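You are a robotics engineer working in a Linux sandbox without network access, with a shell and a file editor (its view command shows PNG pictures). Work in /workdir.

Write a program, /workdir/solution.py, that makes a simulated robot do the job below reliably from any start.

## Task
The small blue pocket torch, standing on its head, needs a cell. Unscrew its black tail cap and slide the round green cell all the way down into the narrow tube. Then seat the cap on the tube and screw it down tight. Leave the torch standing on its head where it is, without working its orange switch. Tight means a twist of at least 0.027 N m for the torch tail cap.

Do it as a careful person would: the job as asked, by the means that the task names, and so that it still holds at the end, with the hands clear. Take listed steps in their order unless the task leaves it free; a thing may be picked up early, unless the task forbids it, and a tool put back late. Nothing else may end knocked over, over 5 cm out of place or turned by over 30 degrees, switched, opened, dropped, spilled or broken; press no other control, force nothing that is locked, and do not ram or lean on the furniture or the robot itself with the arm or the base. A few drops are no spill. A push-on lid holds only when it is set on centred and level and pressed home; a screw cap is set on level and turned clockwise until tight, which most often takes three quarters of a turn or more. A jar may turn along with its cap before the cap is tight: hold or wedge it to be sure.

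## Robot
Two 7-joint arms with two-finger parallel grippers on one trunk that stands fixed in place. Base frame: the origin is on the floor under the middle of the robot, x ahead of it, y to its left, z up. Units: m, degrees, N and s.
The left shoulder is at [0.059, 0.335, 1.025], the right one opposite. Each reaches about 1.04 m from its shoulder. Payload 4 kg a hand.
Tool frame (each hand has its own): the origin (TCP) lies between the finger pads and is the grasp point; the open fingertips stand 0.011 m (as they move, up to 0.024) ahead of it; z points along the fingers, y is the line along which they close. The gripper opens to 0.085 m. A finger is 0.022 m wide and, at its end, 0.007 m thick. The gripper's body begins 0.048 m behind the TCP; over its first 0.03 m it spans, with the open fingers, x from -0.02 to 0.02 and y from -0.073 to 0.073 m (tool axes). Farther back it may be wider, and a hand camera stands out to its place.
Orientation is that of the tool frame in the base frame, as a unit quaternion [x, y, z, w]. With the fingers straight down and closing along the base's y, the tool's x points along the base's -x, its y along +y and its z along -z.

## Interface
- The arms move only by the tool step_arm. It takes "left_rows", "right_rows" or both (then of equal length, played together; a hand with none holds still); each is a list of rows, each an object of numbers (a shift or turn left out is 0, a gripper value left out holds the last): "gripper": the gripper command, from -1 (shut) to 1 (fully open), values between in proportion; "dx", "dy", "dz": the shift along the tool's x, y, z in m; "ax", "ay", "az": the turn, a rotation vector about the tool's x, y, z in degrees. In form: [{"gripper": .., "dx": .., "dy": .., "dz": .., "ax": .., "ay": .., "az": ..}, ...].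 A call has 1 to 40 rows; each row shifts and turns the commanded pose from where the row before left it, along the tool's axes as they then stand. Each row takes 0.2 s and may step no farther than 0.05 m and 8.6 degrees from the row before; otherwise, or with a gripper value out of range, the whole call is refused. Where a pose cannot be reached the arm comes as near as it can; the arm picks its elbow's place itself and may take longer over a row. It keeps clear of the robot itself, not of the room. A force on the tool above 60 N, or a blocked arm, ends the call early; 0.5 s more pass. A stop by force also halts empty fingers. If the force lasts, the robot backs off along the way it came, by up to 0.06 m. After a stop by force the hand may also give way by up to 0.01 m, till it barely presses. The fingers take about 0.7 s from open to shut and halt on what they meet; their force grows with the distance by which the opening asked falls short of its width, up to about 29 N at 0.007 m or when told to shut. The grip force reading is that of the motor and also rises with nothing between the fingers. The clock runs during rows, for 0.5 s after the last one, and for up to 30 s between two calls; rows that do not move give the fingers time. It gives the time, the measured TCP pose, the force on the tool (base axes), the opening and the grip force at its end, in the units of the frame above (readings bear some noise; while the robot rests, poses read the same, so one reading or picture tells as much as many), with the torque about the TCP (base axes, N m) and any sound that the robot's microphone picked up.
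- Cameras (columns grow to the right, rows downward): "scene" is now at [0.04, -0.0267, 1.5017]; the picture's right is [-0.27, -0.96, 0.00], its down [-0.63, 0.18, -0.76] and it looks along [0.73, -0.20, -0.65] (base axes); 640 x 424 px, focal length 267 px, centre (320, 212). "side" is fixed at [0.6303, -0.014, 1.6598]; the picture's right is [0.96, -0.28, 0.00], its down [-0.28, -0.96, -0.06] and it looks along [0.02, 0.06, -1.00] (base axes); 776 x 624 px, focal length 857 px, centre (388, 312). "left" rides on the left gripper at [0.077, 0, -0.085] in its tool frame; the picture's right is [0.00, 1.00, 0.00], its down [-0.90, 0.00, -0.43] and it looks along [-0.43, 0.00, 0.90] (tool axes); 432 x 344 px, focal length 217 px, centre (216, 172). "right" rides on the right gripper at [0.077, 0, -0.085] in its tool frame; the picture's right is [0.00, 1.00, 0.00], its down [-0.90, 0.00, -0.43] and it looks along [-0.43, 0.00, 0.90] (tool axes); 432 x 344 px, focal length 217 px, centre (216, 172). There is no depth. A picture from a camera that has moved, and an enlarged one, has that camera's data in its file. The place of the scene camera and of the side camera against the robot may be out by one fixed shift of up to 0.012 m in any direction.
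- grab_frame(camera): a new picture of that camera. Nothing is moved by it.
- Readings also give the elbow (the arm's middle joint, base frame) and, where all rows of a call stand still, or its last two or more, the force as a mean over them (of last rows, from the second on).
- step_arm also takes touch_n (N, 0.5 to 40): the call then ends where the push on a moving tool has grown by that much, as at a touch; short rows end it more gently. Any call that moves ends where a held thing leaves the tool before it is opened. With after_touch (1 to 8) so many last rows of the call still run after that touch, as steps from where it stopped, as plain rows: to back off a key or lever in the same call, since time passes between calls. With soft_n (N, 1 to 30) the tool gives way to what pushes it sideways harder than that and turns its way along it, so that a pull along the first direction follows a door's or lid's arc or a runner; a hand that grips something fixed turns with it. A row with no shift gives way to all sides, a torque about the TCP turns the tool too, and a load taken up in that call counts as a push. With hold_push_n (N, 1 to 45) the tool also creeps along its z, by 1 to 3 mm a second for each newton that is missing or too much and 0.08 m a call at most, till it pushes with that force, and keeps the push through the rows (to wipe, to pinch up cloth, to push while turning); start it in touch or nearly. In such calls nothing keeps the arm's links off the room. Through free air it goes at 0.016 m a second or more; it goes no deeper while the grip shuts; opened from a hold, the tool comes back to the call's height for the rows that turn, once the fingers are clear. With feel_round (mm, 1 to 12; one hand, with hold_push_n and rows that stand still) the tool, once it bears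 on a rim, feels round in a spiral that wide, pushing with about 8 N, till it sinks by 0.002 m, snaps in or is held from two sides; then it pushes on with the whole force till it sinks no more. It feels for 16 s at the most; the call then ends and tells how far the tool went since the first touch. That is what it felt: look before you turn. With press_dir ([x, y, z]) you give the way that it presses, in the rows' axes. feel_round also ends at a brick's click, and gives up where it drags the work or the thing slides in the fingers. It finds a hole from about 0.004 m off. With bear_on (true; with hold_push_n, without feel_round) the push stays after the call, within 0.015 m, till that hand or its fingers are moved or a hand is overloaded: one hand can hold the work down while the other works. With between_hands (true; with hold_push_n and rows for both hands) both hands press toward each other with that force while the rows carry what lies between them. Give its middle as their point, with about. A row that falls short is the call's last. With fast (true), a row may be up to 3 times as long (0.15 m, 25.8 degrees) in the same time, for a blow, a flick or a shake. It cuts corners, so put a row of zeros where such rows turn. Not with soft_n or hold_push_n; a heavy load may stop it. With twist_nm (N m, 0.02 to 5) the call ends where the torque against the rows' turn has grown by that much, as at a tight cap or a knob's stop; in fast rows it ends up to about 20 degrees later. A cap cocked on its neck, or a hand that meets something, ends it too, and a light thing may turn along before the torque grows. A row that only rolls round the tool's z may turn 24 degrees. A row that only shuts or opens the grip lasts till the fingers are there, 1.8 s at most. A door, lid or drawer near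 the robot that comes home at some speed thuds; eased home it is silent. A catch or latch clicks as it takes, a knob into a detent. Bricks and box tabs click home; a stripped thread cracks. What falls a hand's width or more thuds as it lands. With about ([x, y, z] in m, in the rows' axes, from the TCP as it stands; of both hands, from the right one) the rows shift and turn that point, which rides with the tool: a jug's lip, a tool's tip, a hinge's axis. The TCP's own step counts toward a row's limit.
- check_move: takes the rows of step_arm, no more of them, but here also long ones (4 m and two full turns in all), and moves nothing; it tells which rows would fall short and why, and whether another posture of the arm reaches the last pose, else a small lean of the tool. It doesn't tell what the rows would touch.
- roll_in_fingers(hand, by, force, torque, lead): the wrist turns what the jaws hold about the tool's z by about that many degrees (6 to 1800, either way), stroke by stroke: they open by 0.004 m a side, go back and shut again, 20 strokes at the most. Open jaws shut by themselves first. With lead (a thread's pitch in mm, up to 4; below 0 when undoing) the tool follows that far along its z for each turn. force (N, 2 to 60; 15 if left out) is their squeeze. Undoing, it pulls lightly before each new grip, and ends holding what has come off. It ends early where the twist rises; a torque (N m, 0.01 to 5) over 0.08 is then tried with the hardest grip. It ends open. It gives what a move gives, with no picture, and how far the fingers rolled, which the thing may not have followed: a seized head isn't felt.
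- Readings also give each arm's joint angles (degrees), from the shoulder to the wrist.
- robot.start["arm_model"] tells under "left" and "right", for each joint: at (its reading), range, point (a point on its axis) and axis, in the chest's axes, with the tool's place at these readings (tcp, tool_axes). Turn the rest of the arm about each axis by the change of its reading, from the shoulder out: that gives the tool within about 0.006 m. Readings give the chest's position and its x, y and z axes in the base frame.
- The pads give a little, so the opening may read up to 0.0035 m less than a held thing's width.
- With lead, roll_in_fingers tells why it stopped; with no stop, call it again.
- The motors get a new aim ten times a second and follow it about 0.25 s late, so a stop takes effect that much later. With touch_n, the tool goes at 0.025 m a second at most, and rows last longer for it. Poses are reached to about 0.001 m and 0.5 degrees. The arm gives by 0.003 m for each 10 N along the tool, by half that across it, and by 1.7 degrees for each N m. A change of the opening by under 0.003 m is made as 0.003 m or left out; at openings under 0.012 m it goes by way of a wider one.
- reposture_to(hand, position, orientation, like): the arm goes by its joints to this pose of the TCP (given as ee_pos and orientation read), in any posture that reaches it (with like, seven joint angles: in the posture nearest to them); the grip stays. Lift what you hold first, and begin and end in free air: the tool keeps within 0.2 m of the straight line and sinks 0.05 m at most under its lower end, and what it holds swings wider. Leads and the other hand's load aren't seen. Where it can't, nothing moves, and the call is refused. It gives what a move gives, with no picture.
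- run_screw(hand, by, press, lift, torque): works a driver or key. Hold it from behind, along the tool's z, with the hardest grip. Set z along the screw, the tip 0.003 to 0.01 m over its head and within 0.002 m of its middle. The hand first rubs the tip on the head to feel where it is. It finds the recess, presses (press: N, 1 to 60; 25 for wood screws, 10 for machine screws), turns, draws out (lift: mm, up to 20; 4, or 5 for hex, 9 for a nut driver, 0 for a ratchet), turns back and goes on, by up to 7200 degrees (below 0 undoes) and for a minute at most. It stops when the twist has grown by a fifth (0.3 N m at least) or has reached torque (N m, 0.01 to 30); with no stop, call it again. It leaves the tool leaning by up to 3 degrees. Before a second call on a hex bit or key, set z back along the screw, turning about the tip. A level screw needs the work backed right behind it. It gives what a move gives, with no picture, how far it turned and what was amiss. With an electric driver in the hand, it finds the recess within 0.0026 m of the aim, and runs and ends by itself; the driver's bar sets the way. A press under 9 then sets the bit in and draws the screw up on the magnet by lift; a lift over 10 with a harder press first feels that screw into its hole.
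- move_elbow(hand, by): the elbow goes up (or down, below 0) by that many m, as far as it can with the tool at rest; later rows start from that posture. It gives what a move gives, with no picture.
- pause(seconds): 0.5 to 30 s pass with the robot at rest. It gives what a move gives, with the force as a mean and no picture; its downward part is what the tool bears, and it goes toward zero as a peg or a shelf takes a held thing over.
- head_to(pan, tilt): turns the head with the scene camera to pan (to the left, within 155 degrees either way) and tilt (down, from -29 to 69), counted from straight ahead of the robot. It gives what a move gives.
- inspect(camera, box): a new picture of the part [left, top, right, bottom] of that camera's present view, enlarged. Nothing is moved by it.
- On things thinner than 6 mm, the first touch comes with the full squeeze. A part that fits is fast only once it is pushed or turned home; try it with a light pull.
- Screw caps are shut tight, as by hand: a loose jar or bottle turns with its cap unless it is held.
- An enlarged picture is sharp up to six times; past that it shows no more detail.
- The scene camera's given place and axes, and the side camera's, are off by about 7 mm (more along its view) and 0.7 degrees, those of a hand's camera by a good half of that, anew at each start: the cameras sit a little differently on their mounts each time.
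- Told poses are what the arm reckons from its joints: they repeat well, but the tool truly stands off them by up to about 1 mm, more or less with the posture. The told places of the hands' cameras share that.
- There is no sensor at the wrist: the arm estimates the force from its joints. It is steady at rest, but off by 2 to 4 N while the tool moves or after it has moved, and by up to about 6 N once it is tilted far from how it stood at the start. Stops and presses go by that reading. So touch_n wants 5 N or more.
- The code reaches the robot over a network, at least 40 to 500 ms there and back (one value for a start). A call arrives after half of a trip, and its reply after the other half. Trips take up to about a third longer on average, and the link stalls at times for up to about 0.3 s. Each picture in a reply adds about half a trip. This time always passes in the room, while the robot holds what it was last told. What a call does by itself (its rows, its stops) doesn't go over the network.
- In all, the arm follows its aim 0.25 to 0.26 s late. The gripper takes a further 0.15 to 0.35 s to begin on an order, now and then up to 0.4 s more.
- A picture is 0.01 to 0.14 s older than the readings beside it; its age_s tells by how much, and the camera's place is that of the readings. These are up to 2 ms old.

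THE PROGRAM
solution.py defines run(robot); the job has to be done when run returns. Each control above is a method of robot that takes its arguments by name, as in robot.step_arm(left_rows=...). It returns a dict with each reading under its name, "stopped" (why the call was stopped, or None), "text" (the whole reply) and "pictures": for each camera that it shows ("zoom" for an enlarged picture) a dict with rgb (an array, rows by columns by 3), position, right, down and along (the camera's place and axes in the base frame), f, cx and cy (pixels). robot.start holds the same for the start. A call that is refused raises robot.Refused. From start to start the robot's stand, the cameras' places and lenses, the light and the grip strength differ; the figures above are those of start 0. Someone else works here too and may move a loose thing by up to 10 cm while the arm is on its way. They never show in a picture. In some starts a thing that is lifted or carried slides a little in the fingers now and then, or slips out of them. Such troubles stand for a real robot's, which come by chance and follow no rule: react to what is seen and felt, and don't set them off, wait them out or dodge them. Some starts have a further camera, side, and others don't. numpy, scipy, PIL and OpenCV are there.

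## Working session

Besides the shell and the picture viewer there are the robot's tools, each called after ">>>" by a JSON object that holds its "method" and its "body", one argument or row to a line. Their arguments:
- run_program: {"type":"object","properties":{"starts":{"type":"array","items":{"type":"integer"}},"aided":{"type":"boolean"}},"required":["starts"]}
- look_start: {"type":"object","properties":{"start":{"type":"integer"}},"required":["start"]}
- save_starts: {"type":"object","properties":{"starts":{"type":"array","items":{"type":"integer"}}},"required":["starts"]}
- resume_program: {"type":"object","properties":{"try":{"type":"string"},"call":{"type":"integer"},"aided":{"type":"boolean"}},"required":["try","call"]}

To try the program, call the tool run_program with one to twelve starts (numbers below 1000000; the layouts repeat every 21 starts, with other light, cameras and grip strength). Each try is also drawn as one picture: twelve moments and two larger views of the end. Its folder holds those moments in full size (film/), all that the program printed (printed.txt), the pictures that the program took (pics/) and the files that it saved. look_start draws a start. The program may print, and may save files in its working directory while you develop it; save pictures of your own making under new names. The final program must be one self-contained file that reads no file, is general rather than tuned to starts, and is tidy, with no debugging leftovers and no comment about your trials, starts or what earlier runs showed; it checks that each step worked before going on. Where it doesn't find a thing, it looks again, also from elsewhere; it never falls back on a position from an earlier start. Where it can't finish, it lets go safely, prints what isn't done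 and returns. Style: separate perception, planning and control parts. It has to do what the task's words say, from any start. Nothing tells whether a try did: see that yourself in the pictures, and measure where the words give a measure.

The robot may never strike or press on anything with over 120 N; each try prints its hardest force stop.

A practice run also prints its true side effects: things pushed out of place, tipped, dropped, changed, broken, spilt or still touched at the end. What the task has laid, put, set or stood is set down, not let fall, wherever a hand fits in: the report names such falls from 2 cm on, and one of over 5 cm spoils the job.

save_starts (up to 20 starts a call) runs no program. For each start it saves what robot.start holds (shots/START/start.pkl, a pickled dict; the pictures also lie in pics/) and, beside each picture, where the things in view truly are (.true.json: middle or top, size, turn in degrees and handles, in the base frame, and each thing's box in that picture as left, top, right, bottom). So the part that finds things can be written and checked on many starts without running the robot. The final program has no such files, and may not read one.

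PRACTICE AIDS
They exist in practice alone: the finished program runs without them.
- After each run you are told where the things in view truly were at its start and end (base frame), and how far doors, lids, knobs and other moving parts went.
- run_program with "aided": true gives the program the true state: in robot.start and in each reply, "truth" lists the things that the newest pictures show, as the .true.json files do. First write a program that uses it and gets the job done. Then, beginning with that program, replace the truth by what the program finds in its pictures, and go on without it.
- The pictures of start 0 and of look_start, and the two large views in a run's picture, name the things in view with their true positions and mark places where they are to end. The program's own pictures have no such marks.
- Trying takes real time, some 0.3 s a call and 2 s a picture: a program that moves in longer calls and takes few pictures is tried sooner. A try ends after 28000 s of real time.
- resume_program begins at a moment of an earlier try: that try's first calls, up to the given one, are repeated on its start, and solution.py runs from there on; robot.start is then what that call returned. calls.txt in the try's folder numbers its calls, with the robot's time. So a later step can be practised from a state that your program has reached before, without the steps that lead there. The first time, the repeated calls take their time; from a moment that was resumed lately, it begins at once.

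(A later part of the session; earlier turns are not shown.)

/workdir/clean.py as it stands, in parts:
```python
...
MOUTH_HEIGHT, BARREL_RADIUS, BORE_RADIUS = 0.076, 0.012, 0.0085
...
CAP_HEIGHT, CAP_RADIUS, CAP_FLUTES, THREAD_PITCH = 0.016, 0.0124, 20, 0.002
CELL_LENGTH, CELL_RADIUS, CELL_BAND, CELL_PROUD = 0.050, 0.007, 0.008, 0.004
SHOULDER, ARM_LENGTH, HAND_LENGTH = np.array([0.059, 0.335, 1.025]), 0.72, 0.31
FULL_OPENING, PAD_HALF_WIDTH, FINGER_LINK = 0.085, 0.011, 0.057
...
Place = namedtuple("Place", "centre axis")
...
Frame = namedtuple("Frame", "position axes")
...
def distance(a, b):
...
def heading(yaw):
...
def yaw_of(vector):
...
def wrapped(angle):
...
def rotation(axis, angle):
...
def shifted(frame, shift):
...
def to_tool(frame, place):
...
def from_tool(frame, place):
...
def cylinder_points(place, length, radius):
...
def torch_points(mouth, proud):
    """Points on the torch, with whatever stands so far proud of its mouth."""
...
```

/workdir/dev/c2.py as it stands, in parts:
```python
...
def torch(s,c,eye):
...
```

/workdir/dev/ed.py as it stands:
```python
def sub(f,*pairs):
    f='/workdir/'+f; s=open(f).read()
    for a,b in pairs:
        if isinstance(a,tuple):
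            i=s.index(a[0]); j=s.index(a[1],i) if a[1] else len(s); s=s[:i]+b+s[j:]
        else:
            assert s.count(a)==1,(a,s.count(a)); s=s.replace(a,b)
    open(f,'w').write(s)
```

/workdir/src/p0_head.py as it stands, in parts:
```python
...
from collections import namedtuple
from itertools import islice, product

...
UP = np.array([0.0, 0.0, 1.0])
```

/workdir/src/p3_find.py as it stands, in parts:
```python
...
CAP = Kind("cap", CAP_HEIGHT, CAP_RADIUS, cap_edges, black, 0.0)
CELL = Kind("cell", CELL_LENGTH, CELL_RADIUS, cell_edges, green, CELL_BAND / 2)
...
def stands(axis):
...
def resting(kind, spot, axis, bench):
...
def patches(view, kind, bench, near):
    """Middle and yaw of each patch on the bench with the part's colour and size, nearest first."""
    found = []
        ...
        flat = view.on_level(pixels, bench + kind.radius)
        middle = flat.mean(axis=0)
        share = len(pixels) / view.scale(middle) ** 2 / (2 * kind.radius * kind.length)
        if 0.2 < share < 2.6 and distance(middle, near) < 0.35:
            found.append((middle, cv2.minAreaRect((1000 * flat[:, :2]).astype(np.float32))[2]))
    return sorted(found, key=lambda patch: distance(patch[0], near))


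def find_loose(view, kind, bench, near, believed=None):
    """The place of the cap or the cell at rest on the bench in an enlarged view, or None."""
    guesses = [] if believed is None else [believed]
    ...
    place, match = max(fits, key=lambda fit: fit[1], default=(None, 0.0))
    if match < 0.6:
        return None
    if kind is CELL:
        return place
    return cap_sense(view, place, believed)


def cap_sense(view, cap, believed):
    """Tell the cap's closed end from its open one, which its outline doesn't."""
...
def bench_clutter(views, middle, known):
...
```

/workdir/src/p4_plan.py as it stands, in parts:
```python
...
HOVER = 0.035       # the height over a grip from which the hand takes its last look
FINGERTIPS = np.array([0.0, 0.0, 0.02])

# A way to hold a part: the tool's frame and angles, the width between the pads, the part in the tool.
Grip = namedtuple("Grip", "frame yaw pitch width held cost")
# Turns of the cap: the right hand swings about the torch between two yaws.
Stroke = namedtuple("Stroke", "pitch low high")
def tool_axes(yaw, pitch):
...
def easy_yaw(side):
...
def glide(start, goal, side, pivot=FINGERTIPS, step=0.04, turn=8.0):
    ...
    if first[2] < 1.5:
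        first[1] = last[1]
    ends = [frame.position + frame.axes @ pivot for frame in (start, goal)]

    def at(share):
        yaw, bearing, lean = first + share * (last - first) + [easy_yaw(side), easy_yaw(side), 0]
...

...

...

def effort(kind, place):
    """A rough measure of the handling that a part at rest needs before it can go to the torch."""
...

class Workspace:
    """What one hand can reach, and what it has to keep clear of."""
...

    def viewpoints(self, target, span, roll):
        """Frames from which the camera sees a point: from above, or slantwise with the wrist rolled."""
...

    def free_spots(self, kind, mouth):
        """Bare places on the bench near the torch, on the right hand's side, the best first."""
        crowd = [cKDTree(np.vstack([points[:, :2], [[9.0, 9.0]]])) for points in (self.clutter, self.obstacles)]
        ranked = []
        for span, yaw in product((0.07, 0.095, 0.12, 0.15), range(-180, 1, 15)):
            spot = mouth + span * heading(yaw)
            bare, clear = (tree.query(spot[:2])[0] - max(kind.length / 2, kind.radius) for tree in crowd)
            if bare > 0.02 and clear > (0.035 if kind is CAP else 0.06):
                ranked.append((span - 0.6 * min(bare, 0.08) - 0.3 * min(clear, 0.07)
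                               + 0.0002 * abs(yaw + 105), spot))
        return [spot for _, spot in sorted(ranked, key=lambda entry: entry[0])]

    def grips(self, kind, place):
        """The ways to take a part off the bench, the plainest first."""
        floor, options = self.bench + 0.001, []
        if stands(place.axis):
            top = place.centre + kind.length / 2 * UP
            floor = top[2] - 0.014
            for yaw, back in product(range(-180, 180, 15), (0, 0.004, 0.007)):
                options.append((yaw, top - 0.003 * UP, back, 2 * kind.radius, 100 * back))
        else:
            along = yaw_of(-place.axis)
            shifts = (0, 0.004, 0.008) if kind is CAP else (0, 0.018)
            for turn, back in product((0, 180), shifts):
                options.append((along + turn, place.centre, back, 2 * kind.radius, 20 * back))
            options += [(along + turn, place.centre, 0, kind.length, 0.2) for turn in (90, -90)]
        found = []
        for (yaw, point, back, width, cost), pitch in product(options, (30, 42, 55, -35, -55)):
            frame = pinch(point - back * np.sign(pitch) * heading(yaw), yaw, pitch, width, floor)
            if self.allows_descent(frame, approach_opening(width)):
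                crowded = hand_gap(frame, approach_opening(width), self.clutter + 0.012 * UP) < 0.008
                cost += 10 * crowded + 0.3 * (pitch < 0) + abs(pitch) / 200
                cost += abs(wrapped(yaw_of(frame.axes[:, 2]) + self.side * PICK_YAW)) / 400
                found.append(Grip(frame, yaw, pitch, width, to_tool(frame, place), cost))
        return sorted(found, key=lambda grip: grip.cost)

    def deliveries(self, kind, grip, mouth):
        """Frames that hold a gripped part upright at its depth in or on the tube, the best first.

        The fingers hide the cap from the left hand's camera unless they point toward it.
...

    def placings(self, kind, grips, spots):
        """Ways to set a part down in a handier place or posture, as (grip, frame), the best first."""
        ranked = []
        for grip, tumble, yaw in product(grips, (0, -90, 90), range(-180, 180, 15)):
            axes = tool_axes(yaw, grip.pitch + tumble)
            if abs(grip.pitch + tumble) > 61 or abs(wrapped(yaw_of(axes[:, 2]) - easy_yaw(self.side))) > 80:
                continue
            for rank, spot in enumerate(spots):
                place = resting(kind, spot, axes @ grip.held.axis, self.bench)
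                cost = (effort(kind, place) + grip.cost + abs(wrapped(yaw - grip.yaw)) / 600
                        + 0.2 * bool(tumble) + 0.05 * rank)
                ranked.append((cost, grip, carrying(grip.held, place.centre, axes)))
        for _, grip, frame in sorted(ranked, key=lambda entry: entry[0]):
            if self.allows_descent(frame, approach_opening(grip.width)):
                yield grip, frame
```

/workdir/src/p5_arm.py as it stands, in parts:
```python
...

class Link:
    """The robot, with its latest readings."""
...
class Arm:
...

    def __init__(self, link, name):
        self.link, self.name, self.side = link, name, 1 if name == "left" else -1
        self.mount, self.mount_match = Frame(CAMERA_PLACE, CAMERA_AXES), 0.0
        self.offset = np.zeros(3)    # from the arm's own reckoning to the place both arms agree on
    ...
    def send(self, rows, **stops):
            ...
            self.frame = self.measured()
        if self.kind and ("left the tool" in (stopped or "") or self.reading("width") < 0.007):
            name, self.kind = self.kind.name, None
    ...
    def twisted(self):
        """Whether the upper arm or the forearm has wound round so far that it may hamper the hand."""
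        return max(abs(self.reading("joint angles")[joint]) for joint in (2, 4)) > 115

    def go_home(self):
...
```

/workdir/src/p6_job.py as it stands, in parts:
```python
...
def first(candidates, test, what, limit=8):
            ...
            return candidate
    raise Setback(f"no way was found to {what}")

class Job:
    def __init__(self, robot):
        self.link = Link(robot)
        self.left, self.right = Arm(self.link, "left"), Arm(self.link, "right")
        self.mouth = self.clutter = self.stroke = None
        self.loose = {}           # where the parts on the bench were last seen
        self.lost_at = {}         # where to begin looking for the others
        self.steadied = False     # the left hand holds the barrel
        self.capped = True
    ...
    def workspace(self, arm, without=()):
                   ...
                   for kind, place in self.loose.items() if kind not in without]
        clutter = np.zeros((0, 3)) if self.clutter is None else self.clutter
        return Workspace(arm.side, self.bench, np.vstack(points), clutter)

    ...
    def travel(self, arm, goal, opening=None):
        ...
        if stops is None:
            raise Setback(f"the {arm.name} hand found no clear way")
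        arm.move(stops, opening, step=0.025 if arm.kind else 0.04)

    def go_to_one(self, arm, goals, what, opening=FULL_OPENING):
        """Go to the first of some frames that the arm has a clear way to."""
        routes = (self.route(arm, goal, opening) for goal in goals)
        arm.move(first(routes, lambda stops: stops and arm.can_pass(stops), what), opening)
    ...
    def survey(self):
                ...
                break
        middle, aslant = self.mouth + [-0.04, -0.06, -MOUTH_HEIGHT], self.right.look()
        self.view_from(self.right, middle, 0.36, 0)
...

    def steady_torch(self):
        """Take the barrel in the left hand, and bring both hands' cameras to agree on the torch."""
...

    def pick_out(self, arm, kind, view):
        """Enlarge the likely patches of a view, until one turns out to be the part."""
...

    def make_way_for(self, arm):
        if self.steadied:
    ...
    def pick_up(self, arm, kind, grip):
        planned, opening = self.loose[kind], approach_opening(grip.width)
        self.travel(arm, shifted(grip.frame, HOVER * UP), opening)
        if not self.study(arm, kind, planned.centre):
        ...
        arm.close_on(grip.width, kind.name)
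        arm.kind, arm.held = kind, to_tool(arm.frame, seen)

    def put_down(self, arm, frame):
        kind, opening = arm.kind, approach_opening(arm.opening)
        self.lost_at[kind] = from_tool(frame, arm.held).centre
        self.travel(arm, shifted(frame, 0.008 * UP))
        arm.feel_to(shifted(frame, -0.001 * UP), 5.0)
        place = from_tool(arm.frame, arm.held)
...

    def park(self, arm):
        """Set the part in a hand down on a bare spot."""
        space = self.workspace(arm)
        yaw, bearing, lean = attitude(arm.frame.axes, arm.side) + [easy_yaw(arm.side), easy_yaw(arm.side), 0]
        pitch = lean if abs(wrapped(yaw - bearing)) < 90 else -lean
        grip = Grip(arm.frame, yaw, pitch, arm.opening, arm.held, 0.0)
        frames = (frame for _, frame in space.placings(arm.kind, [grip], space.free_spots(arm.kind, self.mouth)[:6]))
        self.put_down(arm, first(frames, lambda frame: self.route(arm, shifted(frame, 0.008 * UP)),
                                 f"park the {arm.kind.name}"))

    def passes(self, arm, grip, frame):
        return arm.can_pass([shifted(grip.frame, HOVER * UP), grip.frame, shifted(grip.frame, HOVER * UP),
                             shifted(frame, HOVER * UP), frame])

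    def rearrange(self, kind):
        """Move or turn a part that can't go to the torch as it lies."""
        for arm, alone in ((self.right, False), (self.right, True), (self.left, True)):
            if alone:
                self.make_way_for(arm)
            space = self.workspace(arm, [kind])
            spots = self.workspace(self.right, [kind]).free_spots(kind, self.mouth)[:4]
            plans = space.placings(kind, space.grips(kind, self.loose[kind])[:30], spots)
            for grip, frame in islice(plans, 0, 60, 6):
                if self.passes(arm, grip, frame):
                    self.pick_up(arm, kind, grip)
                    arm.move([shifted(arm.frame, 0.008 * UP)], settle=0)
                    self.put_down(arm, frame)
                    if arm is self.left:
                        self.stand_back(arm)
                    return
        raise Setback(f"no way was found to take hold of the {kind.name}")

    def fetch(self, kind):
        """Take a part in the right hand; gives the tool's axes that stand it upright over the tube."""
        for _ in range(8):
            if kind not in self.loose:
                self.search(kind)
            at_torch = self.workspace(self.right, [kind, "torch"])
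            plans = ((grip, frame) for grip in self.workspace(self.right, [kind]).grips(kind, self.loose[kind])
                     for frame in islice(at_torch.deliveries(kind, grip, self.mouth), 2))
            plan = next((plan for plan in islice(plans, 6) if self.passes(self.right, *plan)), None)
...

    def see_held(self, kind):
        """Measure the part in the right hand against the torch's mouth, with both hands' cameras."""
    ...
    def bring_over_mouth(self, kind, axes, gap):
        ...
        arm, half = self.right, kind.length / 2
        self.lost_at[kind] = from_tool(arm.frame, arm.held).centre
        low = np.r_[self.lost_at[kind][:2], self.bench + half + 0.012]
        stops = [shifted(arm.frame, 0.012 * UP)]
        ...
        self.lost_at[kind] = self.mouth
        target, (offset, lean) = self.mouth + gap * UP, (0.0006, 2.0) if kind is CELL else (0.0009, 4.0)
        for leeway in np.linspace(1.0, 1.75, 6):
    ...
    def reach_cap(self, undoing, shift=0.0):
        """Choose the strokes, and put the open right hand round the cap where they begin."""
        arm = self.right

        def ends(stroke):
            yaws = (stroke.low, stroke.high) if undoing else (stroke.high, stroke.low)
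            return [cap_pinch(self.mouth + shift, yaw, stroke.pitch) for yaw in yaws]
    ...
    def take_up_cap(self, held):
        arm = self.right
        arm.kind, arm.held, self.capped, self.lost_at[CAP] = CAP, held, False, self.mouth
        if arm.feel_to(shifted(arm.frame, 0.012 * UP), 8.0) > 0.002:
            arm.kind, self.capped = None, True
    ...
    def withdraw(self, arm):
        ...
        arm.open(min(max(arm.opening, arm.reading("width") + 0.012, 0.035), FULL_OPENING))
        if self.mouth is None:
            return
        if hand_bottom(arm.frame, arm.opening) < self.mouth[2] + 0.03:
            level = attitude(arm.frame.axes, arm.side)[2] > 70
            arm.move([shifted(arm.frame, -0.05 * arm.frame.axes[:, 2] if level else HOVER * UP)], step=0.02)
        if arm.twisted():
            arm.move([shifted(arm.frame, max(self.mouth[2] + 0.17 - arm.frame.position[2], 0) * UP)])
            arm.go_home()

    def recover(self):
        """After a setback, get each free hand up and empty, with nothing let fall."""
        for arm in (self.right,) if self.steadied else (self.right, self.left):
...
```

View /workdir/viz/m.png

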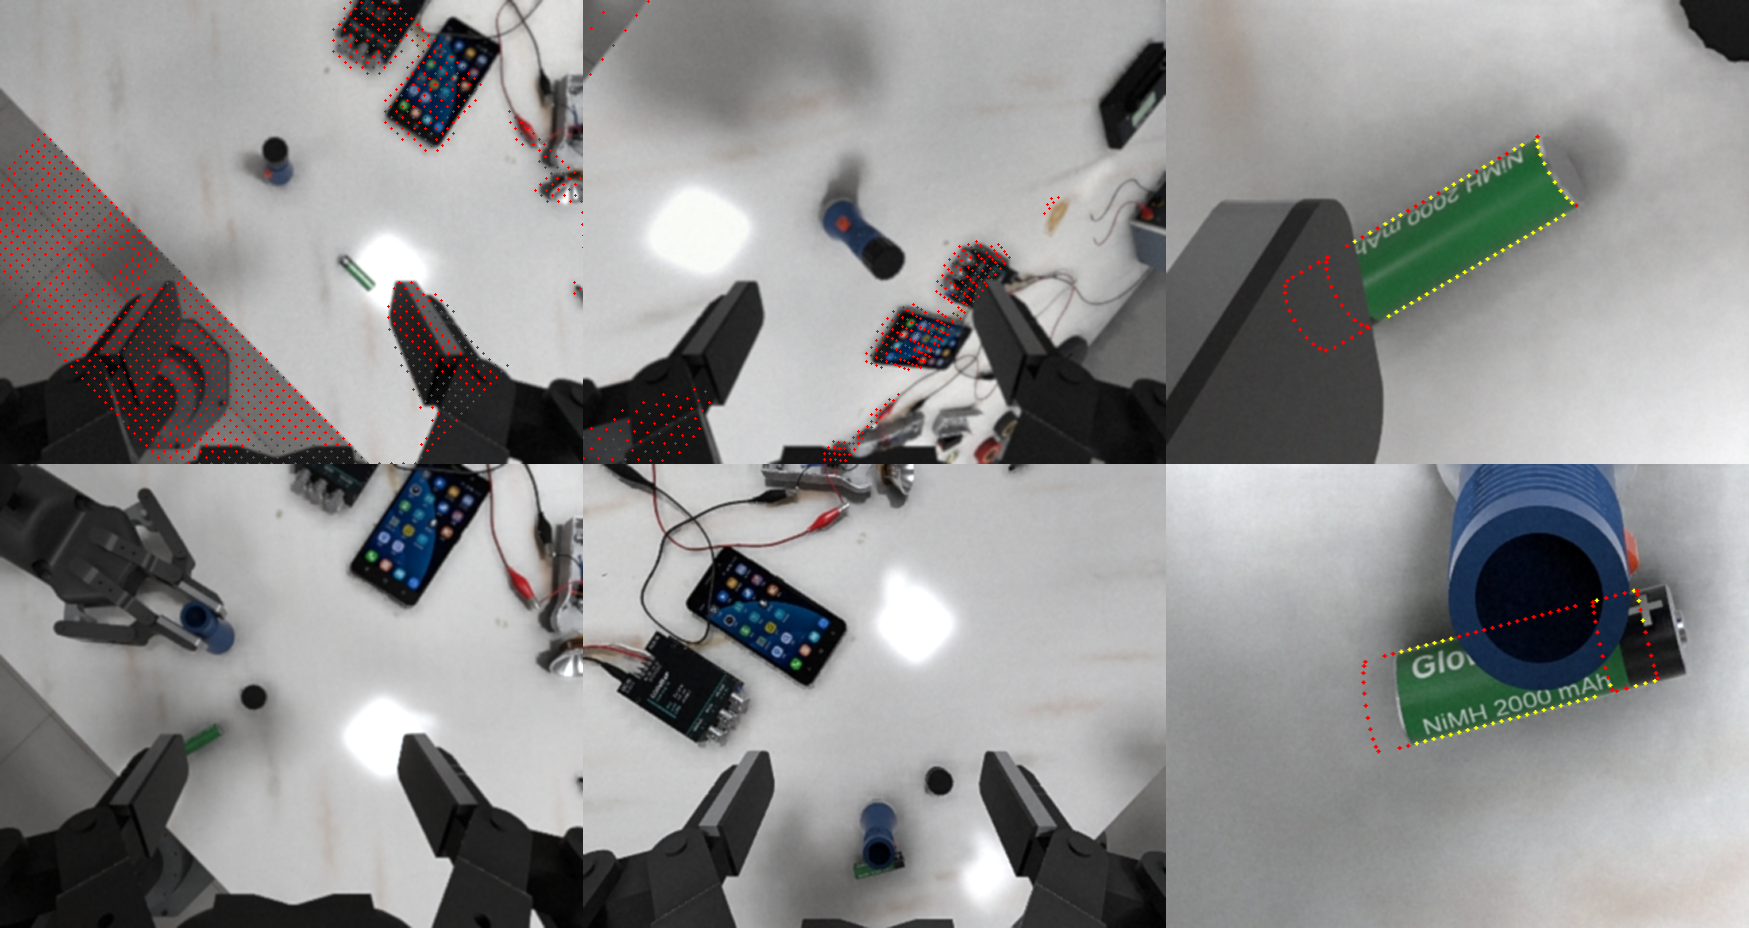

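```bash
cd /workdir/dev; cat > e.py <<'E'
from ed import sub
sub('src/p0_head.py',('from itertools','from contextlib import suppress\nfrom itertools'))
sub('src/p3_find.py',('''        middle = flat.mean(axis=0)
        share =''','''        spot, _, yaw = cv2.minAreaRect((1000 * flat[:, :2]).astype(np.float32))
        middle = np.r_[np.array(spot) / 1000, bench + kind.radius]
        share ='''),('found.append((middle, cv2.minAreaRect((1000 * flat[:, :2]).astype(np.float32))[2]))','found.append((middle, yaw))'),
('''    """The place of the cap or the cell at rest on the bench in an enlarged view, or None."""''',
'''    """The likeliest place of the cap or the cell on the bench in an enlarged view, and its match."""'''),
('''    if match < 0.6:
        return None
    if kind is CELL:
        return place
    return cap_sense(view, place, believed)
''','''    return cap_sense(view, place, believed) if kind is CAP and fits else place, match
'''))
sub('src/p4_plan.py',('''        first[1] = last[1]
''','''        first[1] = last[1]
    elif last[2] < 1.5:
        last[1] = first[1]
'''),
(('def effort','class Workspace'),'''def stretch(spot):
    """How far a spot lies beyond those where the right hand can come at a part from any side."""
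    return max(0.0, distance(spot[:2], SHOULDER[:2] * [1, -1]) - 0.69)


def effort(kind, place):
    """A rough measure of the handling that a part at rest needs before it can go to the torch."""
    if kind is CAP and place.axis[2] > 0.5:
        return 0.0
    if stands(place.axis):
        turning = 5.0 if place.axis[2] < 0 else 2.0
    else:
        turning = (kind is CAP) + max(0.0, abs(wrapped(yaw_of(-place.axis) - PICK_YAW)) - 15) / 60
    return turning + min(30 * stretch(place.centre), 1.5)


'''),
(('    def free_spots','    def deliveries'),'''    def free_spots(self, kind, mouth):
        """A few bare places on the right hand's side of the torch: the nearest, and some in easy reach."""
        crowd = [cKDTree(np.vstack([points[:, :2], [[9.0, 9.0]]])) for points in (self.clutter, self.obstacles)]
        ranked = []
        for span, yaw in product((0.07, 0.095, 0.12, 0.15, 0.18, 0.21), range(-180, 1, 10)):
            spot = mouth + span * heading(yaw)
            bare, clear = (tree.query(spot[:2])[0] - max(kind.length / 2, kind.radius) for tree in crowd)
            if bare > 0.02 and clear > (0.035 if kind is CAP else 0.05):
                ranked.append((span - 0.6 * min(bare, 0.08) - 0.3 * min(clear, 0.07)
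                               + 0.0002 * abs(yaw + 105), spot))
        spots = [spot for _, spot in sorted(ranked, key=lambda entry: entry[0])]
        return spots[:2] + sorted(spots[2:], key=stretch)[:4]

    def grips(self, kind, place):
        """The ways to take a part off the bench, the plainest first."""
        floor, point, across = self.bench + 0.001, place.centre, 2 * kind.radius
        if stands(place.axis):
            point = place.centre + (kind.length / 2 - 0.003) * UP
            floor = point[2] - 0.011
            manners = [(range(-180, 180, 15), back, across, 100 * back) for back in (0, 0.004, 0.007)]
        else:
            along = yaw_of(-place.axis)
            manners = [((along, along + 180), back, across, 20 * back)
                       for back in ((0, 0.004, 0.008) if kind is CAP else (0, 0.018))]
            manners.append(((along + 90, along - 90), 0, kind.length, 0.2))
        found = []
        for (yaws, back, width, cost), pitch in product(manners, (0, 30, 42, 55, -35, -55)):
            options, opening = [], approach_opening(width)
            for yaw in yaws:
                bearing = yaw + 180 * (pitch < 0)
                frame = pinch(point - back * heading(bearing), yaw, pitch, width, floor)
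                if self.allows_descent(frame, opening):
                    crowded = hand_gap(frame, opening, self.clutter + 0.012 * UP) < 0.008
                    awkward = 0.3 * (pitch < 0) + abs(pitch) / 200 + abs(wrapped(bearing + self.side * PICK_YAW)) / 400
                    options.append(Grip(frame, yaw, pitch, width, to_tool(frame, place), cost + 10 * crowded + awkward))
            found += sorted(options, key=lambda grip: grip.cost)[:6:2 if stands(place.axis) else 1]
        return sorted(found, key=lambda grip: grip.cost)

'''),
(('    def placings',None),'''    def placings(self, kind, grips, spots):
        """Ways to set a part down in a handier place or posture, as (grip, frame), the best first."""
        ranked = []
        for grip, tumble, yaw in product(grips, (0, -90, 90), range(-180, 180, 15)):
            pitch = grip.pitch + tumble
            if abs(pitch) > 61 or (abs(pitch) > 20 and abs(wrapped(yaw + 180 * (pitch < 0) - easy_yaw(self.side))) > 80):
                continue
            axes = tool_axes(yaw, pitch)
            for rank, spot in enumerate(spots):
                place = resting(kind, spot, axes @ grip.held.axis, self.bench)
                cost = (effort(kind, place) + grip.cost + abs(wrapped(yaw - grip.yaw)) / 600
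                        + 0.2 * bool(tumble) + 0.05 * rank)
                ranked.append((cost, grip, carrying(grip.held, place.centre, axes)))
        for _, grip, frame in sorted(ranked, key=lambda entry: entry[0]):
            if self.allows_descent(frame, approach_opening(grip.width)):
                yield grip, frame


'''))
sub('src/p5_arm.py',('''class Link:''','''class NoWay(Setback):
    """No plan was found; nothing has moved."""


class Link:'''),
('''        return max(abs(self.reading("joint angles")[joint]) for joint in (2, 4)) > 115
''','''        joints = self.reading("joint angles")
        return abs(joints[2]) > 115 or abs(joints[4]) > 90
'''))
sub('src/p6_job.py',('raise Setback(f"no way was found to {what}")','raise NoWay(f"no way was found to {what}")'),
('raise Setback(f"the {arm.name} hand found no clear way")','raise NoWay(f"the {arm.name} hand found no clear way")'),
('''    def go_to_one(self, arm, goals, what, opening=FULL_OPENING):
        """Go to the first of some frames that the arm has a clear way to."""
''','''    def untwist(self, arm):
        """If an arm with a free hand is wound up, lift it and give it back its first posture."""
        if arm.twisted():
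            with suppress(Setback):
                arm.move([shifted(arm.frame, max(self.mouth[2] + 0.17 - arm.frame.position[2], 0) * UP)])
            if arm.frame.position[2] > self.mouth[2] + 0.1:
                arm.go_home()

    def go_to_one(self, arm, goals, what, opening=FULL_OPENING):
        """Go to the first of some frames that the arm has a clear way to."""
        self.untwist(arm)
'''),
(('        middle, aslant =','    def steady_torch'),'''        middle, views = self.mouth + [-0.04, -0.06, -MOUTH_HEIGHT], [self.right.look()]
        self.lost_at[CELL], known = middle, [torch_points(self.mouth, CAP_HEIGHT)]
        for target in (middle + [0.0, -0.11, 0.0], middle):
            self.view_from(self.right, target, 0.36, 0)
            views.insert(0, self.right.look())
        if self.pick_out(self.right, CELL, views[0]):
            known.append(cylinder_points(self.loose[CELL], CELL_LENGTH, CELL_RADIUS))
        self.clutter = bench_clutter(views, middle, np.vstack(known))

'''),
('self.mouth = self.clutter = self.stroke = None','self.mouth = self.stroke = None\n        self.clutter = np.zeros((0, 3))'),
('''        clutter = np.zeros((0, 3)) if self.clutter is None else self.clutter
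        return Workspace(arm.side, self.bench, np.vstack(points), clutter)''','''        return Workspace(arm.side, self.bench, np.vstack(points), self.clutter)'''),
(('    def pick_out','    def make_way_for'),'''    def in_clutter(self, point):
        return np.any(distance(self.clutter[:, :2], point[:2]) < 0.01)

    def pick_out(self, arm, kind, view):
        """Enlarge the likely patches of a view, until one turns out to be the part."""
        middles = [middle for middle, _ in patches(view, kind, self.bench, self.lost_at[kind])]
        return any(self.study(arm, kind, middle) for middle in sorted(middles, key=self.in_clutter)[:3])

    def study(self, arm, kind, near):
        """Measure a part on the bench; a mere glimpse of it is noted as the place to look next."""
        believed = self.loose.pop(kind, None)
        place, match = find_loose(arm.look(near, 0.04), kind, self.bench, near, believed)
        if match > (0.5 if believed else 0.6):
            self.loose[kind] = place
        if kind in self.loose or (match > 0.35 and not self.in_clutter(place.centre)):
            self.lost_at[kind] = place.centre
        return kind in self.loose

    def search(self, kind):
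        """Look for a part from above and from the sides, then with the other hand out of the way."""
        views = [(self.right, False, roll) for roll in (0, 70)]
        views += product((self.right, self.left), [True], (0, -70, 70))
        for arm, alone, roll in views:
            spot = np.r_[(self.mouth if alone and not roll else self.lost_at[kind])[:2], self.bench]
            with suppress(NoWay):
                if alone:
                    self.make_way_for(arm)
                self.view_from(arm, spot, 0.3, roll)
                if self.pick_out(arm, kind, arm.look(spot, 0.11)) or self.pick_out(arm, kind, arm.look()):
                    return
        raise Setback(f"the {kind.name} wasn't found")

'''),
(('    def park(','    def see_held'),'''    def park(self, arm):
        """Set the part in a hand down on a bare spot."""
        space = self.workspace(arm)
        yaw, bearing, lean = attitude(arm.frame.axes, arm.side) + [easy_yaw(arm.side), easy_yaw(arm.side), 0]
        pitch = lean if abs(wrapped(yaw - bearing)) < 90 or lean < 5 else -lean
        grip = Grip(arm.frame, yaw, pitch, arm.opening, arm.held, 0.0)

        def passes(frame):
            stops = self.route(arm, shifted(frame, LIFT * UP))
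            return stops and arm.can_pass(stops + [frame])

        frames = (frame for _, frame in space.placings(arm.kind, [grip], space.free_spots(arm.kind, self.mouth)))
        self.put_down(arm, first(islice(frames, 0, None, 4), passes, f"park the {arm.kind.name}", 16))

    def can_carry(self, arm, kind, grip, goal):
        """Whether there is a way to a grip, and on from there with the part."""
        lifted, load = shifted(grip.frame, LIFT * UP), cylinder_points(grip.held, kind.length, kind.radius)
        there = self.route(arm, shifted(grip.frame, HOVER * UP), approach_opening(grip.width))
        onward = there and self.workspace(arm, [kind]).route(lifted, goal, grip.width, load)
        return onward and arm.can_pass(there + [grip.frame, lifted] + onward)

    def rearrange(self, kind):
        """Move or turn a part that can't go to the torch as it lies."""
        for arm, alone in ((self.right, False), (self.right, True), (self.left, True)):
            if alone:
                self.make_way_for(arm)
            self.untwist(arm)
            space, place = self.workspace(arm, [kind]), self.loose[kind]
            spots = [spot for spot in self.workspace(self.right, [kind]).free_spots(kind, self.mouth)
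                     if effort(kind, place) > 0.5 or distance(spot[:2], place.centre[:2]) > 0.02]
            for grip, frame in islice(space.placings(kind, space.grips(kind, place), spots), 0, 80, 5):
                if self.can_carry(arm, kind, grip, shifted(frame, LIFT * UP)):
                    self.pick_up(arm, kind, grip)
                    self.put_down(arm, frame)
                    return
        raise NoWay(f"no way was found to take hold of the {kind.name}")

    def fetch(self, kind):
        """Take a part in the right hand; gives the tool's axes that stand it upright over the tube."""
        arm = self.right
        for _ in range(8):
            if kind not in self.loose:
                self.search(kind)
            if not self.steadied:
                self.make_way_for(arm)
            self.untwist(arm)
            at_torch = self.workspace(arm, [kind, "torch"])
            plans = ((grip, frame) for grip in self.workspace(arm, [kind]).grips(kind, self.loose[kind])
                     for frame in islice(at_torch.deliveries(kind, grip, self.mouth), 0, 3, 2))
            plan = next(((grip, frame) for grip, frame in islice(plans, 6)
                         if self.can_carry(arm, kind, grip, shifted(frame, HOVER * UP))), None)
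            if plan is None:
                self.rearrange(kind)
            elif not self.steadied:
                self.steady_torch()
            else:
                self.pick_up(arm, kind, plan[0])
                return plan[1].axes
        raise Setback(f"the {kind.name} couldn't be brought into a handy posture")

'''),
('''        arm.kind, arm.held = kind, to_tool(arm.frame, seen)
''','''        arm.kind, arm.held = kind, to_tool(arm.frame, seen)
        arm.move([shifted(arm.frame, LIFT * UP)], settle=0)
'''),
('''        self.lost_at[kind] = from_tool(frame, arm.held).centre
        self.travel(arm, shifted(frame, 0.008 * UP))
''','''        self.travel(arm, shifted(frame, LIFT * UP))
'''),
(('        self.lost_at[kind] = from_tool(arm.frame, arm.held).centre\n        low','        target, (offset'),'''        space, here = self.workspace(arm), from_tool(arm.frame, arm.held).centre
        upright = carrying(arm.held, np.r_[here[:2], self.bench + half + LIFT], axes)
        over = carrying(arm.held, self.mouth + (half + gap + 0.008) * UP, axes)
        ways = [[upright, over]] * int(space.allows(upright, arm.opening, 0.012)) + [[over]]
        routes = (space.tour([arm.frame] + way, arm.opening, arm.load()) for way in ways)
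        arm.move(first(routes, lambda stops: stops and arm.can_pass(stops), f"carry the {kind.name}"), step=0.025)
'''),
('''        arm = self.right

        def ends(stroke):''','''        arm = self.right
        self.untwist(arm)

        def ends(stroke):'''),
('''        if arm.twisted():
            arm.move([shifted(arm.frame, max(self.mouth[2] + 0.17 - arm.frame.position[2], 0) * UP)])
            arm.go_home()

    def recover''','''
    def recover'''),
('''        if self.mouth is None:
            return
        if hand_bottom(''','''        if self.mouth is not None and hand_bottom('''),
('''        arm.kind, arm.held, self.capped, self.lost_at[CAP] = CAP, held, False, self.mouth
''','''        arm.kind, arm.held, self.capped = CAP, held, False
'''),
('''        self.lost_at = {}         # where to begin looking for the others
''','''        self.lost_at = {}         # where to begin looking for the others
'''),
('''        self.left, self.right = Arm(self.link, "left"), Arm(self.link, "right")
''',''),
('''        self.steadied = False     # the left''','''        self.left, self.right = (Arm(self.link, name, self.lost_at) for name in ("left", "right"))
        self.steadied = False     # the left'''),
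)
sub('src/p5_arm.py',('''    def __init__(self, link, name):
        self.link, self.name, self.side = link, name, 1 if name == "left" else -1
''','''    def __init__(self, link, name, lost_at):
        self.link, self.name, self.side, self.lost_at = link, name, 1 if name == "left" else -1, lost_at
'''),
('''        if self.kind and ("left the tool"''','''        if self.kind:
            self.lost_at[self.kind] = from_tool(self.frame, self.held).centre
        if self.kind and ("left the tool"'''))
sub('src/p4_plan.py',('''FINGERTIPS =''','''LIFT = 0.01         # how far a part is raised off the bench before it is carried
FINGERTIPS ='''),
('''    def viewpoints(''','''    def tour(self, frames, opening, load):
        """Waypoints from the first of some frames through all the others, or None."""
        legs = [self.route(a, b, opening, load) for a, b in zip(frames, frames[1:])]
        return sum(legs, []) if all(legs) else None

    def viewpoints('''))
E
python e.py; cd ..; ./build.sh; cat > dev/plansim.py <<'E'
# offline geometric test of fetch(): how many regrasps from random resting places?
from lib import *
import time
seed=int(sys.argv[1]); N=int(sys.argv[2]); rng=np.random.default_rng(seed)
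class FA:
    def __init__(s,name): s.name=name; s.side=1 if name=='left' else -1; s.kind=s.held=None; s.opening=0.085
    load=Arm.load
    def can_pass(s,st): return True
    def twisted(s): return False
    def keep_elbow_up(s): pass
    def move(s,stops,opening=None,**k):
        s.frame=stops[-1]; s.opening=opening or s.opening
    def open(s,o): s.opening=o; s.kind=None
class J(Job):
    def __init__(s,mouth):
        s.left,s.right=FA('left'),FA('right'); s.mouth=mouth; s.loose={}; s.lost_at={}; s.capped=False; s.steadied=False; s.log=[]
        s.left.frame=Frame(np.array([.48,.25,1.07]),tool_axes(0,0)); s.right.frame=Frame(np.array([.52,-.16,1.03]),tool_axes(0,0))
        g=np.array([[x,y,0] for x in np.arange(-.34,.27,.01) for y in np.arange(-.36,.25,.01)])
        bad=(g[:,0]<-.17+(0.73-mouth[0])*0)|((g[:,0]>.15)&(g[:,1]>-.12))|(g[:,0]>.21)
        s.clutter=g[bad]+mouth-MOUTH_HEIGHT*UP
    def steady_torch(s):
        if s.steadied: return
        f=next(s.workspace(s.left,['torch']).barrel_grips(s.mouth),None)
        if f is None: raise Setback('no barrel grip')
        s.left.frame=f; s.left.opening=0.024; s.steadied=True; s.log.append('S')
        s.right.frame=next(s.workspace(s.right).viewpoints(s.mouth-0.02*UP,0.2,90))
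    def pick_up(s,arm,kind,grip):
        s.travel(arm,shifted(grip.frame,HOVER*UP),approach_opening(grip.width)); del s.loose[kind]
        arm.frame=shifted(grip.frame,LIFT*UP); arm.kind,arm.held,arm.opening=kind,grip.held,grip.width; s.log.append(f"{arm.name[0]}(y{wrapped(grip.yaw):.0f} p{grip.pitch} w{grip.width*1000:.0f})")
    def put_down(s,arm,frame):
        s.travel(arm,shifted(frame,LIFT*UP)); p=from_tool(frame,arm.held); s.loose[arm.kind]=p; arm.kind=None; arm.frame=shifted(frame,HOVER*UP); arm.opening+=0.018
        s.log.append('>'+fmt(p,s.mouth))
def fmt(p,m): return f"[{(p.centre-m)[0]*1000:.0f},{(p.centre-m)[1]*1000:.0f} "+(('up' if p.axis[2]>0 else 'inv') if stands(p.axis) else f"a{yaw_of(-p.axis):.0f}")+']'
from collections import Counter
C=Counter()
for i in range(N):
    mouth=np.array([[.73,.1],[.68,.1],[.73,.05]][i%3]+[.836]); kind=(CELL,CAP)[rng.integers(2)]
    j=J(mouth); j.steady_torch(); j.log=[]
    if kind is CELL: j.loose[CAP]=resting(CAP,mouth+0.07*heading(-105),UP,j.bench)
    while 1:
        u=rng.random(); axis=heading(rng.uniform(-180,180)) if u<(0.85 if kind is CELL else 0.4) else UP*rng.choice([1,-1])
        p=resting(kind,mouth+rng.uniform(0.025,0.13)*heading(rng.uniform(-180,180)),axis,j.bench)
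        if j.workspace(j.right).tree.query(cylinder_points(p,kind.length,kind.radius))[0].min()>0.004 and distance(p.centre[:2],mouth[:2])>0.018+kind.radius: break
    j.loose[kind]=p; j.right.frame=next(j.workspace(j.right).viewpoints(p.centre,0.3,0)); t=time.process_time()
    try: j.fetch(kind); r='ok'
    except Setback as e: r='FAIL '+str(e)
    n=sum(l[0]=='>' for l in j.log); C[kind.name,r[:4],n]+=1
    if r!='ok' or n>2 or len(sys.argv)>3: print(i,kind.name,fmt(p,mouth),' '.join(j.log)[:230],r,f"{time.process_time()-t:.0f}s",flush=True)
print(sorted(C.items()))
E
cd dev; (timeout 550 python plansim.py 0 24 v > /tmp/a.txt &  timeout 550 python plansim.py 1 60 > /tmp/b.txt; wait); cat /tmp/a.txt /tmp/b.txt
```

```text
1538 clean.py
0 cap [11,88 inv] r(y15 p42 w25) >[-77,-92 a135] r(y135 p0 w25) >[-77,-92 a90] r(y90 p42 w25) >[-24,-66 up] FAIL no barrel grip 3s
1 cap [-111,-2 inv] r(y75 p42 w25) >[-61,-73 a135] r(y135 p0 w25) >[-32,-89 a90] r(y90 p42 w25) >[-12,-69 up] r(y75 p30 w25) ok 6s
2 cell [-28,33 a-97] r(y-7 p55 w50) >[-94,-16 a15] S r(y15 p55 w14) ok 1s
3 cap [-68,-12 up] r(y75 p30 w25) ok 1s
4 cell [70,62 a-119] l(y-119 p0 w14) >[-94,-16 a90] S r(y90 p55 w14) ok 2s
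5 cap [50,118 up] r(y30 p42 w25) >[-24,-66 up] S r(y75 p30 w25) ok 3s
6 cap [-44,-49 inv] r(y75 p42 w25) >[-77,-92 a135] r(y135 p0 w25) >[-77,-92 a90] r(y90 p42 w25) >[-12,-69 up] r(y75 p30 w25) ok 4s
7 cap [57,-5 inv] r(y90 p55 w25) >[-54,-45 a135] r(y45 p0 w16) >[-54,-45 a90] r(y90 p42 w25) >[-24,-66 up] FAIL no barrel grip 4s
8 cap [56,27 inv] l(y-75 p42 w25) >[-82,-47 a90] r(y90 p42 w25) >[-24,-66 up] FAIL no barrel grip 4s
9 cell [-51,42 a122] r(y32 p42 w50) >[-113,-41 a90] S r(y90 p55 w14) ok 1s
10 cell [-17,29 a-136] l(y-46 p30 w50) >[-94,-16 a165] r(y75 p0 w50) >[-94,-16 a90] S r(y90 p55 w14) ok 2s
11 cell [-13,-108 a162] r(y72 p30 w50) >[-113,-41 a90] r(y90 p55 w14) ok 0s
12 cap [-39,-25 a146] r(y56 p30 w16) >[-77,-92 a90] r(y90 p42 w25) >[-12,-69 up] r(y75 p30 w25) ok 1s
13 cap [-43,16 a-118] r(y-28 p30 w16) >[-54,-45 a15] r(y15 p42 w25) >[-24,-66 up] S r(y75 p30 w25) ok 3s
14 cap [-82,40 a38] r(y38 p42 w25) >[-24,-66 up] r(y75 p30 w25) ok 1s
15 cell [69,-35 up] r(y60 p30 w14) ok 0s
16 cap [121,-31 inv] r(y30 p42 w25) >[-61,-73 a135] r(y135 p0 w25) >[-32,-89 a90] r(y90 p42 w25) >[-12,-69 up] r(y75 p30 w25) ok 3s
17 cap [-18,79 inv] r(y15 p42 w25) >[-61,-73 a135] r(y135 p0 w25) >[-61,-73 a90] r(y90 p42 w25) >[-24,-66 up] FAIL no barrel grip 3s
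18 cell [-92,-81 a-104] r(y76 p0 w14) >[-113,-41 a60] r(y60 p55 w14) ok 1s
19 cell [-126,-12 a-26] r(y-26 p55 w14) ok 0s
20 cell [-75,-101 inv] r(y75 p55 w14) >[-113,-41 a135] r(y135 p0 w14) >[-113,-41 a90] r(y90 p55 w14) ok 4s
21 cap [110,-14 inv] r(y60 p42 w25) >[-77,-92 a135] r(y135 p0 w25) >[-77,-92 a90] r(y90 p42 w25) >[-12,-69 up] r(y75 p30 w25) ok 2s
22 cell [51,13 a-28]  FAIL no way was found to take hold of the cell 0s
23 cell [-100,-10 a10] r(y10 p55 w14) ok 0s
[(('cap', 'FAIL', 2), 1), (('cap', 'FAIL', 3), 3), (('cap', 'ok', 0), 1), (('cap', 'ok', 1), 2), (('cap', 'ok', 2), 2), (('cap', 'ok', 3), 4), (('cell', 'FAIL', 0), 1), (('cell', 'ok', 0), 3), (('cell', 'ok', 1), 5), (('cell', 'ok', 2), 2)]
1 cap [39,-71 a-89] r(y91 p30 w25) >[-61,-73 a135] r(y135 p0 w25) >[-32,-89 a90] r(y90 p42 w25) >[-12,-69 up] r(y75 p30 w25) ok 2s
11 cap [115,-21 inv] r(y45 p42 w25) >[-61,-73 a135] r(y135 p0 w25) >[-61,-73 a90] r(y90 p42 w25) >[-12,-69 up] r(y75 p30 w25) ok 2s
13 cell [41,-5 inv]  FAIL no way was found to take hold of the cell 5s
19 cap [-6,-129 inv] r(y75 p42 w25) >[-61,-73 a135] r(y135 p0 w25) >[-32,-89 a90] r(y90 p42 w25) >[-12,-69 up] r(y75 p30 w25) ok 4s
25 cell [97,0 a-30]  FAIL no way was found to take hold of the cell 0s
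27 cap [-7,56 inv] r(y0 p42 w25) >[-77,-92 a135] r(y135 p0 w25) >[-77,-92 a90] r(y90 p42 w25) >[-24,-66 up] FAIL no barrel grip 2s
29 cap [-39,-94 inv] r(y75 p42 w25) >[-61,-73 a135] r(y135 p0 w25) >[-61,-73 a90] r(y90 p42 w25) >[-12,-69 up] r(y75 p30 w25) ok 4s
31 cap [97,13 inv] r(y75 p55 w25) >[-61,-73 a135] r(y135 p0 w25) >[-32,-89 a90] r(y90 p42 w25) >[-12,-69 up] r(y75 p30 w25) ok 3s
40 cap [122,31 a27] l(y-63 p30 w16) >[-54,-45 a60] r(y60 p42 w25) >[-24,-66 up] FAIL no barrel grip 2s
41 cap [-87,-19 inv] r(y75 p42 w25) >[-61,-73 a135] r(y135 p0 w25) >[-61,-73 a90] r(y90 p42 w25) >[-12,-69 up] r(y75 p30 w25) ok 3s
44 cap [-70,19 a-167] r(y13 p30 w25) >[-61,-73 a135] r(y135 p0 w25) >[-61,-73 a90] r(y90 p42 w25) >[-24,-66 up] FAIL no barrel grip 2s
48 cap [-87,-19 inv] r(y75 p42 w25) >[-77,-92 a135] r(y135 p0 w25) >[-77,-92 a90] r(y90 p42 w25) >[-12,-69 up] r(y75 p30 w25) ok 4s
49 cap [31,-27 inv] l(y-60 p0 w25) >[-54,-45 inv] r(y75 p42 w25) >[-54,-45 a135] r(y45 p0 w16) >[-54,-45 a90] r(y90 p42 w25) >[-24,-66 up] FAIL no barrel grip 6s
50 cap [41,-24 a29]  FAIL no way was found to take hold of the cap 0s
53 cap [-30,15 up] r(y-15 p30 w25) >[-24,-66 up] FAIL no barrel grip 2s
54 cell [36,-8 a42]  FAIL no way was found to take hold of the cell 0s
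56 cap [58,106 inv] r(y30 p42 w25) >[-61,-73 a135] r(y135 p0 w25) >[-61,-73 a90] r(y90 p42 w25) >[-24,-66 up] FAIL no barrel grip 3s
58 cap [-2,62 inv] r(y-15 p42 w25) >[-54,-45 a135] r(y45 p0 w16) >[-54,-45 a90] r(y90 p42 w25) >[-24,-66 up] FAIL no barrel grip 3s
59 cap [51,17 a60]  FAIL no way was found to take hold of the cap 0s
[(('cap', 'FAIL', 0), 2), (('cap', 'FAIL', 1), 1), (('cap', 'FAIL', 2), 1), (('cap', 'FAIL', 3), 4), (('cap', 'FAIL', 4), 1), (('cap', 'ok', 0), 5), (('cap', 'ok', 1), 9), (('cap', 'ok', 2), 4), (('cap', 'ok', 3), 7), (('cell', 'FAIL', 0), 3), (('cell', 'ok', 0), 2), (('cell', 'ok', 1), 15), (('cell', 'ok', 2), 6)]
```

```bash
cd /workdir; ls runs | tail -3; wc -l src/*; sed -n '/def steady_torch/,/def release_torch/p' src/p6_job.py
```

```text
024_start4
024_start6
024_start7
   16 src/p0_head.py
   87 src/p1_geom.py
  243 src/p2_vision.py
  154 src/p3_find.py
  286 src/p4_plan.py
  172 src/p5_arm.py
  580 src/p6_job.py
 1538 total
    def steady_torch(self):
        """Take the barrel in the left hand, and bring both hands' cameras to agree on the torch."""
        if self.steadied:
            return
        left, right = self.left, self.right
        if distance(right.frame.position, self.mouth) < 0.15:
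            self.stand_back(right)
        for back, opening, slack in ((0.07, FULL_OPENING, 0.03), (0.03, 0.07, 0.006), (0.0, 0.06, 0.003)):
            grips = self.workspace(left, ["torch"]).barrel_grips(self.mouth)
            frames = (shifted(grip, -back * grip.axes[:, 2]) for grip in grips)
            if back > 0.05:
                self.go_to_one(left, frames, "reach the torch")
                left.calibrate()
            else:
                left.move([min(frames, key=lambda frame: distance(frame.axes, left.frame.axes).sum())],
                          opening, step=0.02)
            if self.see_torch(left) > slack:
                raise Setback("the torch had moved")
        left.close_on(2 * BARREL_RADIUS, "torch")
        self.steadied = True
        self.see_torch(left)
        by_left = self.mouth
        self.view_from(right, self.mouth - 0.02 * UP, 0.2, 90)
        if self.see_torch(right) > 0.006:
            self.mouth = by_left
            raise Setback("the hands' cameras disagree on the torch")
        left.correct(self.mouth - by_left)

    def release_torch(self):
```

```bash
cd /workdir/dev; cat > e.py <<'E'
from ed import sub
sub('src/p4_plan.py',
('''# A way to hold a part: the tool's frame and angles, the width between the pads, the part in the tool.
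Grip = namedtuple("Grip", "frame yaw pitch width held cost")''','''# A way to hold a part: the tool's frame and angles, the pads' gap before and after, the part in the tool.
Grip = namedtuple("Grip", "frame yaw pitch opening width held cost")'''),
(('    def grips(','    def deliveries'),'''    def grips(self, kind, place):
        """The ways to take a part off the bench, the plainest first."""
        found = []
        for manner, pitch in product(manners(kind, place), (0, 30, 42, 55, -35, -55)):
            options, opening = [], approach_opening(manner.width) + 0.0004 * abs(manner.skew)
            point, floor = place.centre, self.bench + 0.001
            if stands(place.axis):
                point = place.centre + (kind.length / 2 - 0.003) * UP
                floor = point[2] - 0.011
            for yaw in np.array(manner.yaws) + manner.skew:
                bearing = yaw + 180 * (pitch < 0)
                frame = pinch(point - manner.back * heading(bearing), yaw, pitch, manner.width, floor)
                if self.allows_descent(frame, opening):
                    cost = (manner.cost + 10 * (hand_gap(frame, opening, self.clutter + 0.012 * UP) < 0.008)
                            + 0.3 * (pitch < 0) + abs(pitch) / 200 + abs(wrapped(bearing + self.side * PICK_YAW)) / 400)
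                    held = to_tool(frame, Place(place.centre, rotation(UP, manner.skew) @ place.axis))
                    options.append(Grip(frame, yaw, pitch, opening, manner.width, held, cost))
            found += sorted(options, key=lambda grip: grip.cost)[:6:2 if stands(place.axis) else 1]
        return sorted(found, key=lambda grip: grip.cost)

'''),
('''def stretch(spot):''','''def manners(kind, place):
    """Where the pads may go on a part at rest; closing on a lying one askew, they turn it square."""
    across = 2 * kind.radius
    if stands(place.axis):
        return [Manner(range(-180, 180, 15), 0, back, across, 100 * back) for back in (0, 0.004, 0.007)]
    along, backs = yaw_of(-place.axis), (0, 0.004, 0.008) if kind is CAP else (0, 0.018)
    return [Manner((along + 90, along - 90), 0, 0, kind.length, 0.2)] + [
        Manner((along, along + 180), skew, back, across, 20 * back + abs(skew) / 15)
        for skew, back in product((0, 28, -28), backs)]


def stretch(spot):'''),
('''# Turns of the cap:''','''# The tool's possible yaws, its skew to the part, and how far short of the part's middle the pads close.
Manner = namedtuple("Manner", "yaws skew back width cost")
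# Turns of the cap:'''))
sub('src/p6_job.py',('planned, opening = self.loose[kind], approach_opening(grip.width)\n        self.travel(arm, shifted(grip.frame, HOVER * UP), opening)',
'planned = self.loose[kind]\n        self.travel(arm, shifted(grip.frame, HOVER * UP), grip.opening)'),
('to_tool(arm.frame, seen)\n        arm.move','to_tool(arm.frame, from_tool(frame, grip.held))\n        arm.move'),
('Grip(arm.frame, yaw, pitch, arm.opening, arm.held, 0.0)','Grip(arm.frame, yaw, pitch, arm.opening, arm.opening, arm.held, 0.0)'),
('shifted(grip.frame, HOVER * UP), approach_opening(grip.width))','shifted(grip.frame, HOVER * UP), grip.opening)'))
sub('dev/plansim.py',("        if s.steadied: return\n","        if s.steadied: return\n        if distance(s.right.frame.position,s.mouth)<0.15: s.stand_back(s.right)\n"),
("approach_opening(grip.width)); del","grip.opening); del"),("n>2 or","n>3 or"))
E
python e.py; (timeout 570 python plansim.py 2 130 > /tmp/a.txt &  timeout 570 python plansim.py 1 130 > /tmp/b.txt; wait); cat /tmp/a.txt /tmp/b.txt
```

```text
0 cap [28,20 a-67]  FAIL no way was found to take hold of the cap 0s
3 cap [61,4 a67]  FAIL no way was found to take hold of the cap 0s
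9 cap [60,9 up]  FAIL no way was found to take hold of the cap 1s
14 cell [90,4 a-153]  FAIL no way was found to take hold of the cell 0s
20 cap [43,37 a159]  FAIL no way was found to take hold of the cap 0s
26 cell [43,14 a-103]  FAIL no way was found to take hold of the cell 0s
30 cell [34,-6 a-109]  FAIL no way was found to take hold of the cell 0s
32 cap [60,28 a55]  FAIL no way was found to take hold of the cap 0s
68 cell [29,8 a-79]  FAIL no way was found to take hold of the cell 0s
86 cell [18,24 a159]  FAIL no way was found to take hold of the cell 0s
111 cell [-36,-30 a-90]  FAIL no way was found to take hold of the cell 0s
126 cap [37,17 inv]  FAIL no way was found to take hold of the cap 1s
129 cell [63,19 a-160]  FAIL no way was found to take hold of the cell 0s
[(('cap', 'FAIL', 0), 6), (('cap', 'ok', 0), 10), (('cap', 'ok', 1), 15), (('cap', 'ok', 2), 17), (('cap', 'ok', 3), 19), (('cell', 'FAIL', 0), 7), (('cell', 'ok', 0), 16), (('cell', 'ok', 1), 39), (('cell', 'ok', 2), 1)]
13 cell [41,-5 inv]  FAIL no way was found to take hold of the cell 6s
49 cap [31,-27 inv] l(y-60 p0 w25) >[-54,-45 inv] r(y75 p42 w25) >[-54,-45 a135] r(y45 p0 w16) >[-54,-45 a90] r(y90 p42 w25) >[-24,-66 up] S r(y75 p30 w25) ok 12s
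50 cap [41,-24 a29]  FAIL no way was found to take hold of the cap 0s
54 cell [36,-8 a42]  FAIL no way was found to take hold of the cell 0s
59 cap [51,17 a60]  FAIL no way was found to take hold of the cap 0s
65 cell [47,25 a29]  FAIL no way was found to take hold of the cell 0s
68 cap [51,-2 up]  FAIL no way was found to take hold of the cap 1s
80 cap [32,28 a-9]  FAIL no way was found to take hold of the cap 1s
109 cell [82,-2 a-171]  FAIL no way was found to take hold of the cell 0s
[(('cap', 'FAIL', 0), 4), (('cap', 'ok', 0), 10), (('cap', 'ok', 1), 15), (('cap', 'ok', 2), 8), (('cap', 'ok', 3), 20), (('cap', 'ok', 4), 1), (('cell', 'FAIL', 0), 4), (('cell', 'ok', 0), 16), (('cell', 'ok', 1), 49), (('cell', 'ok', 2), 3)]
```

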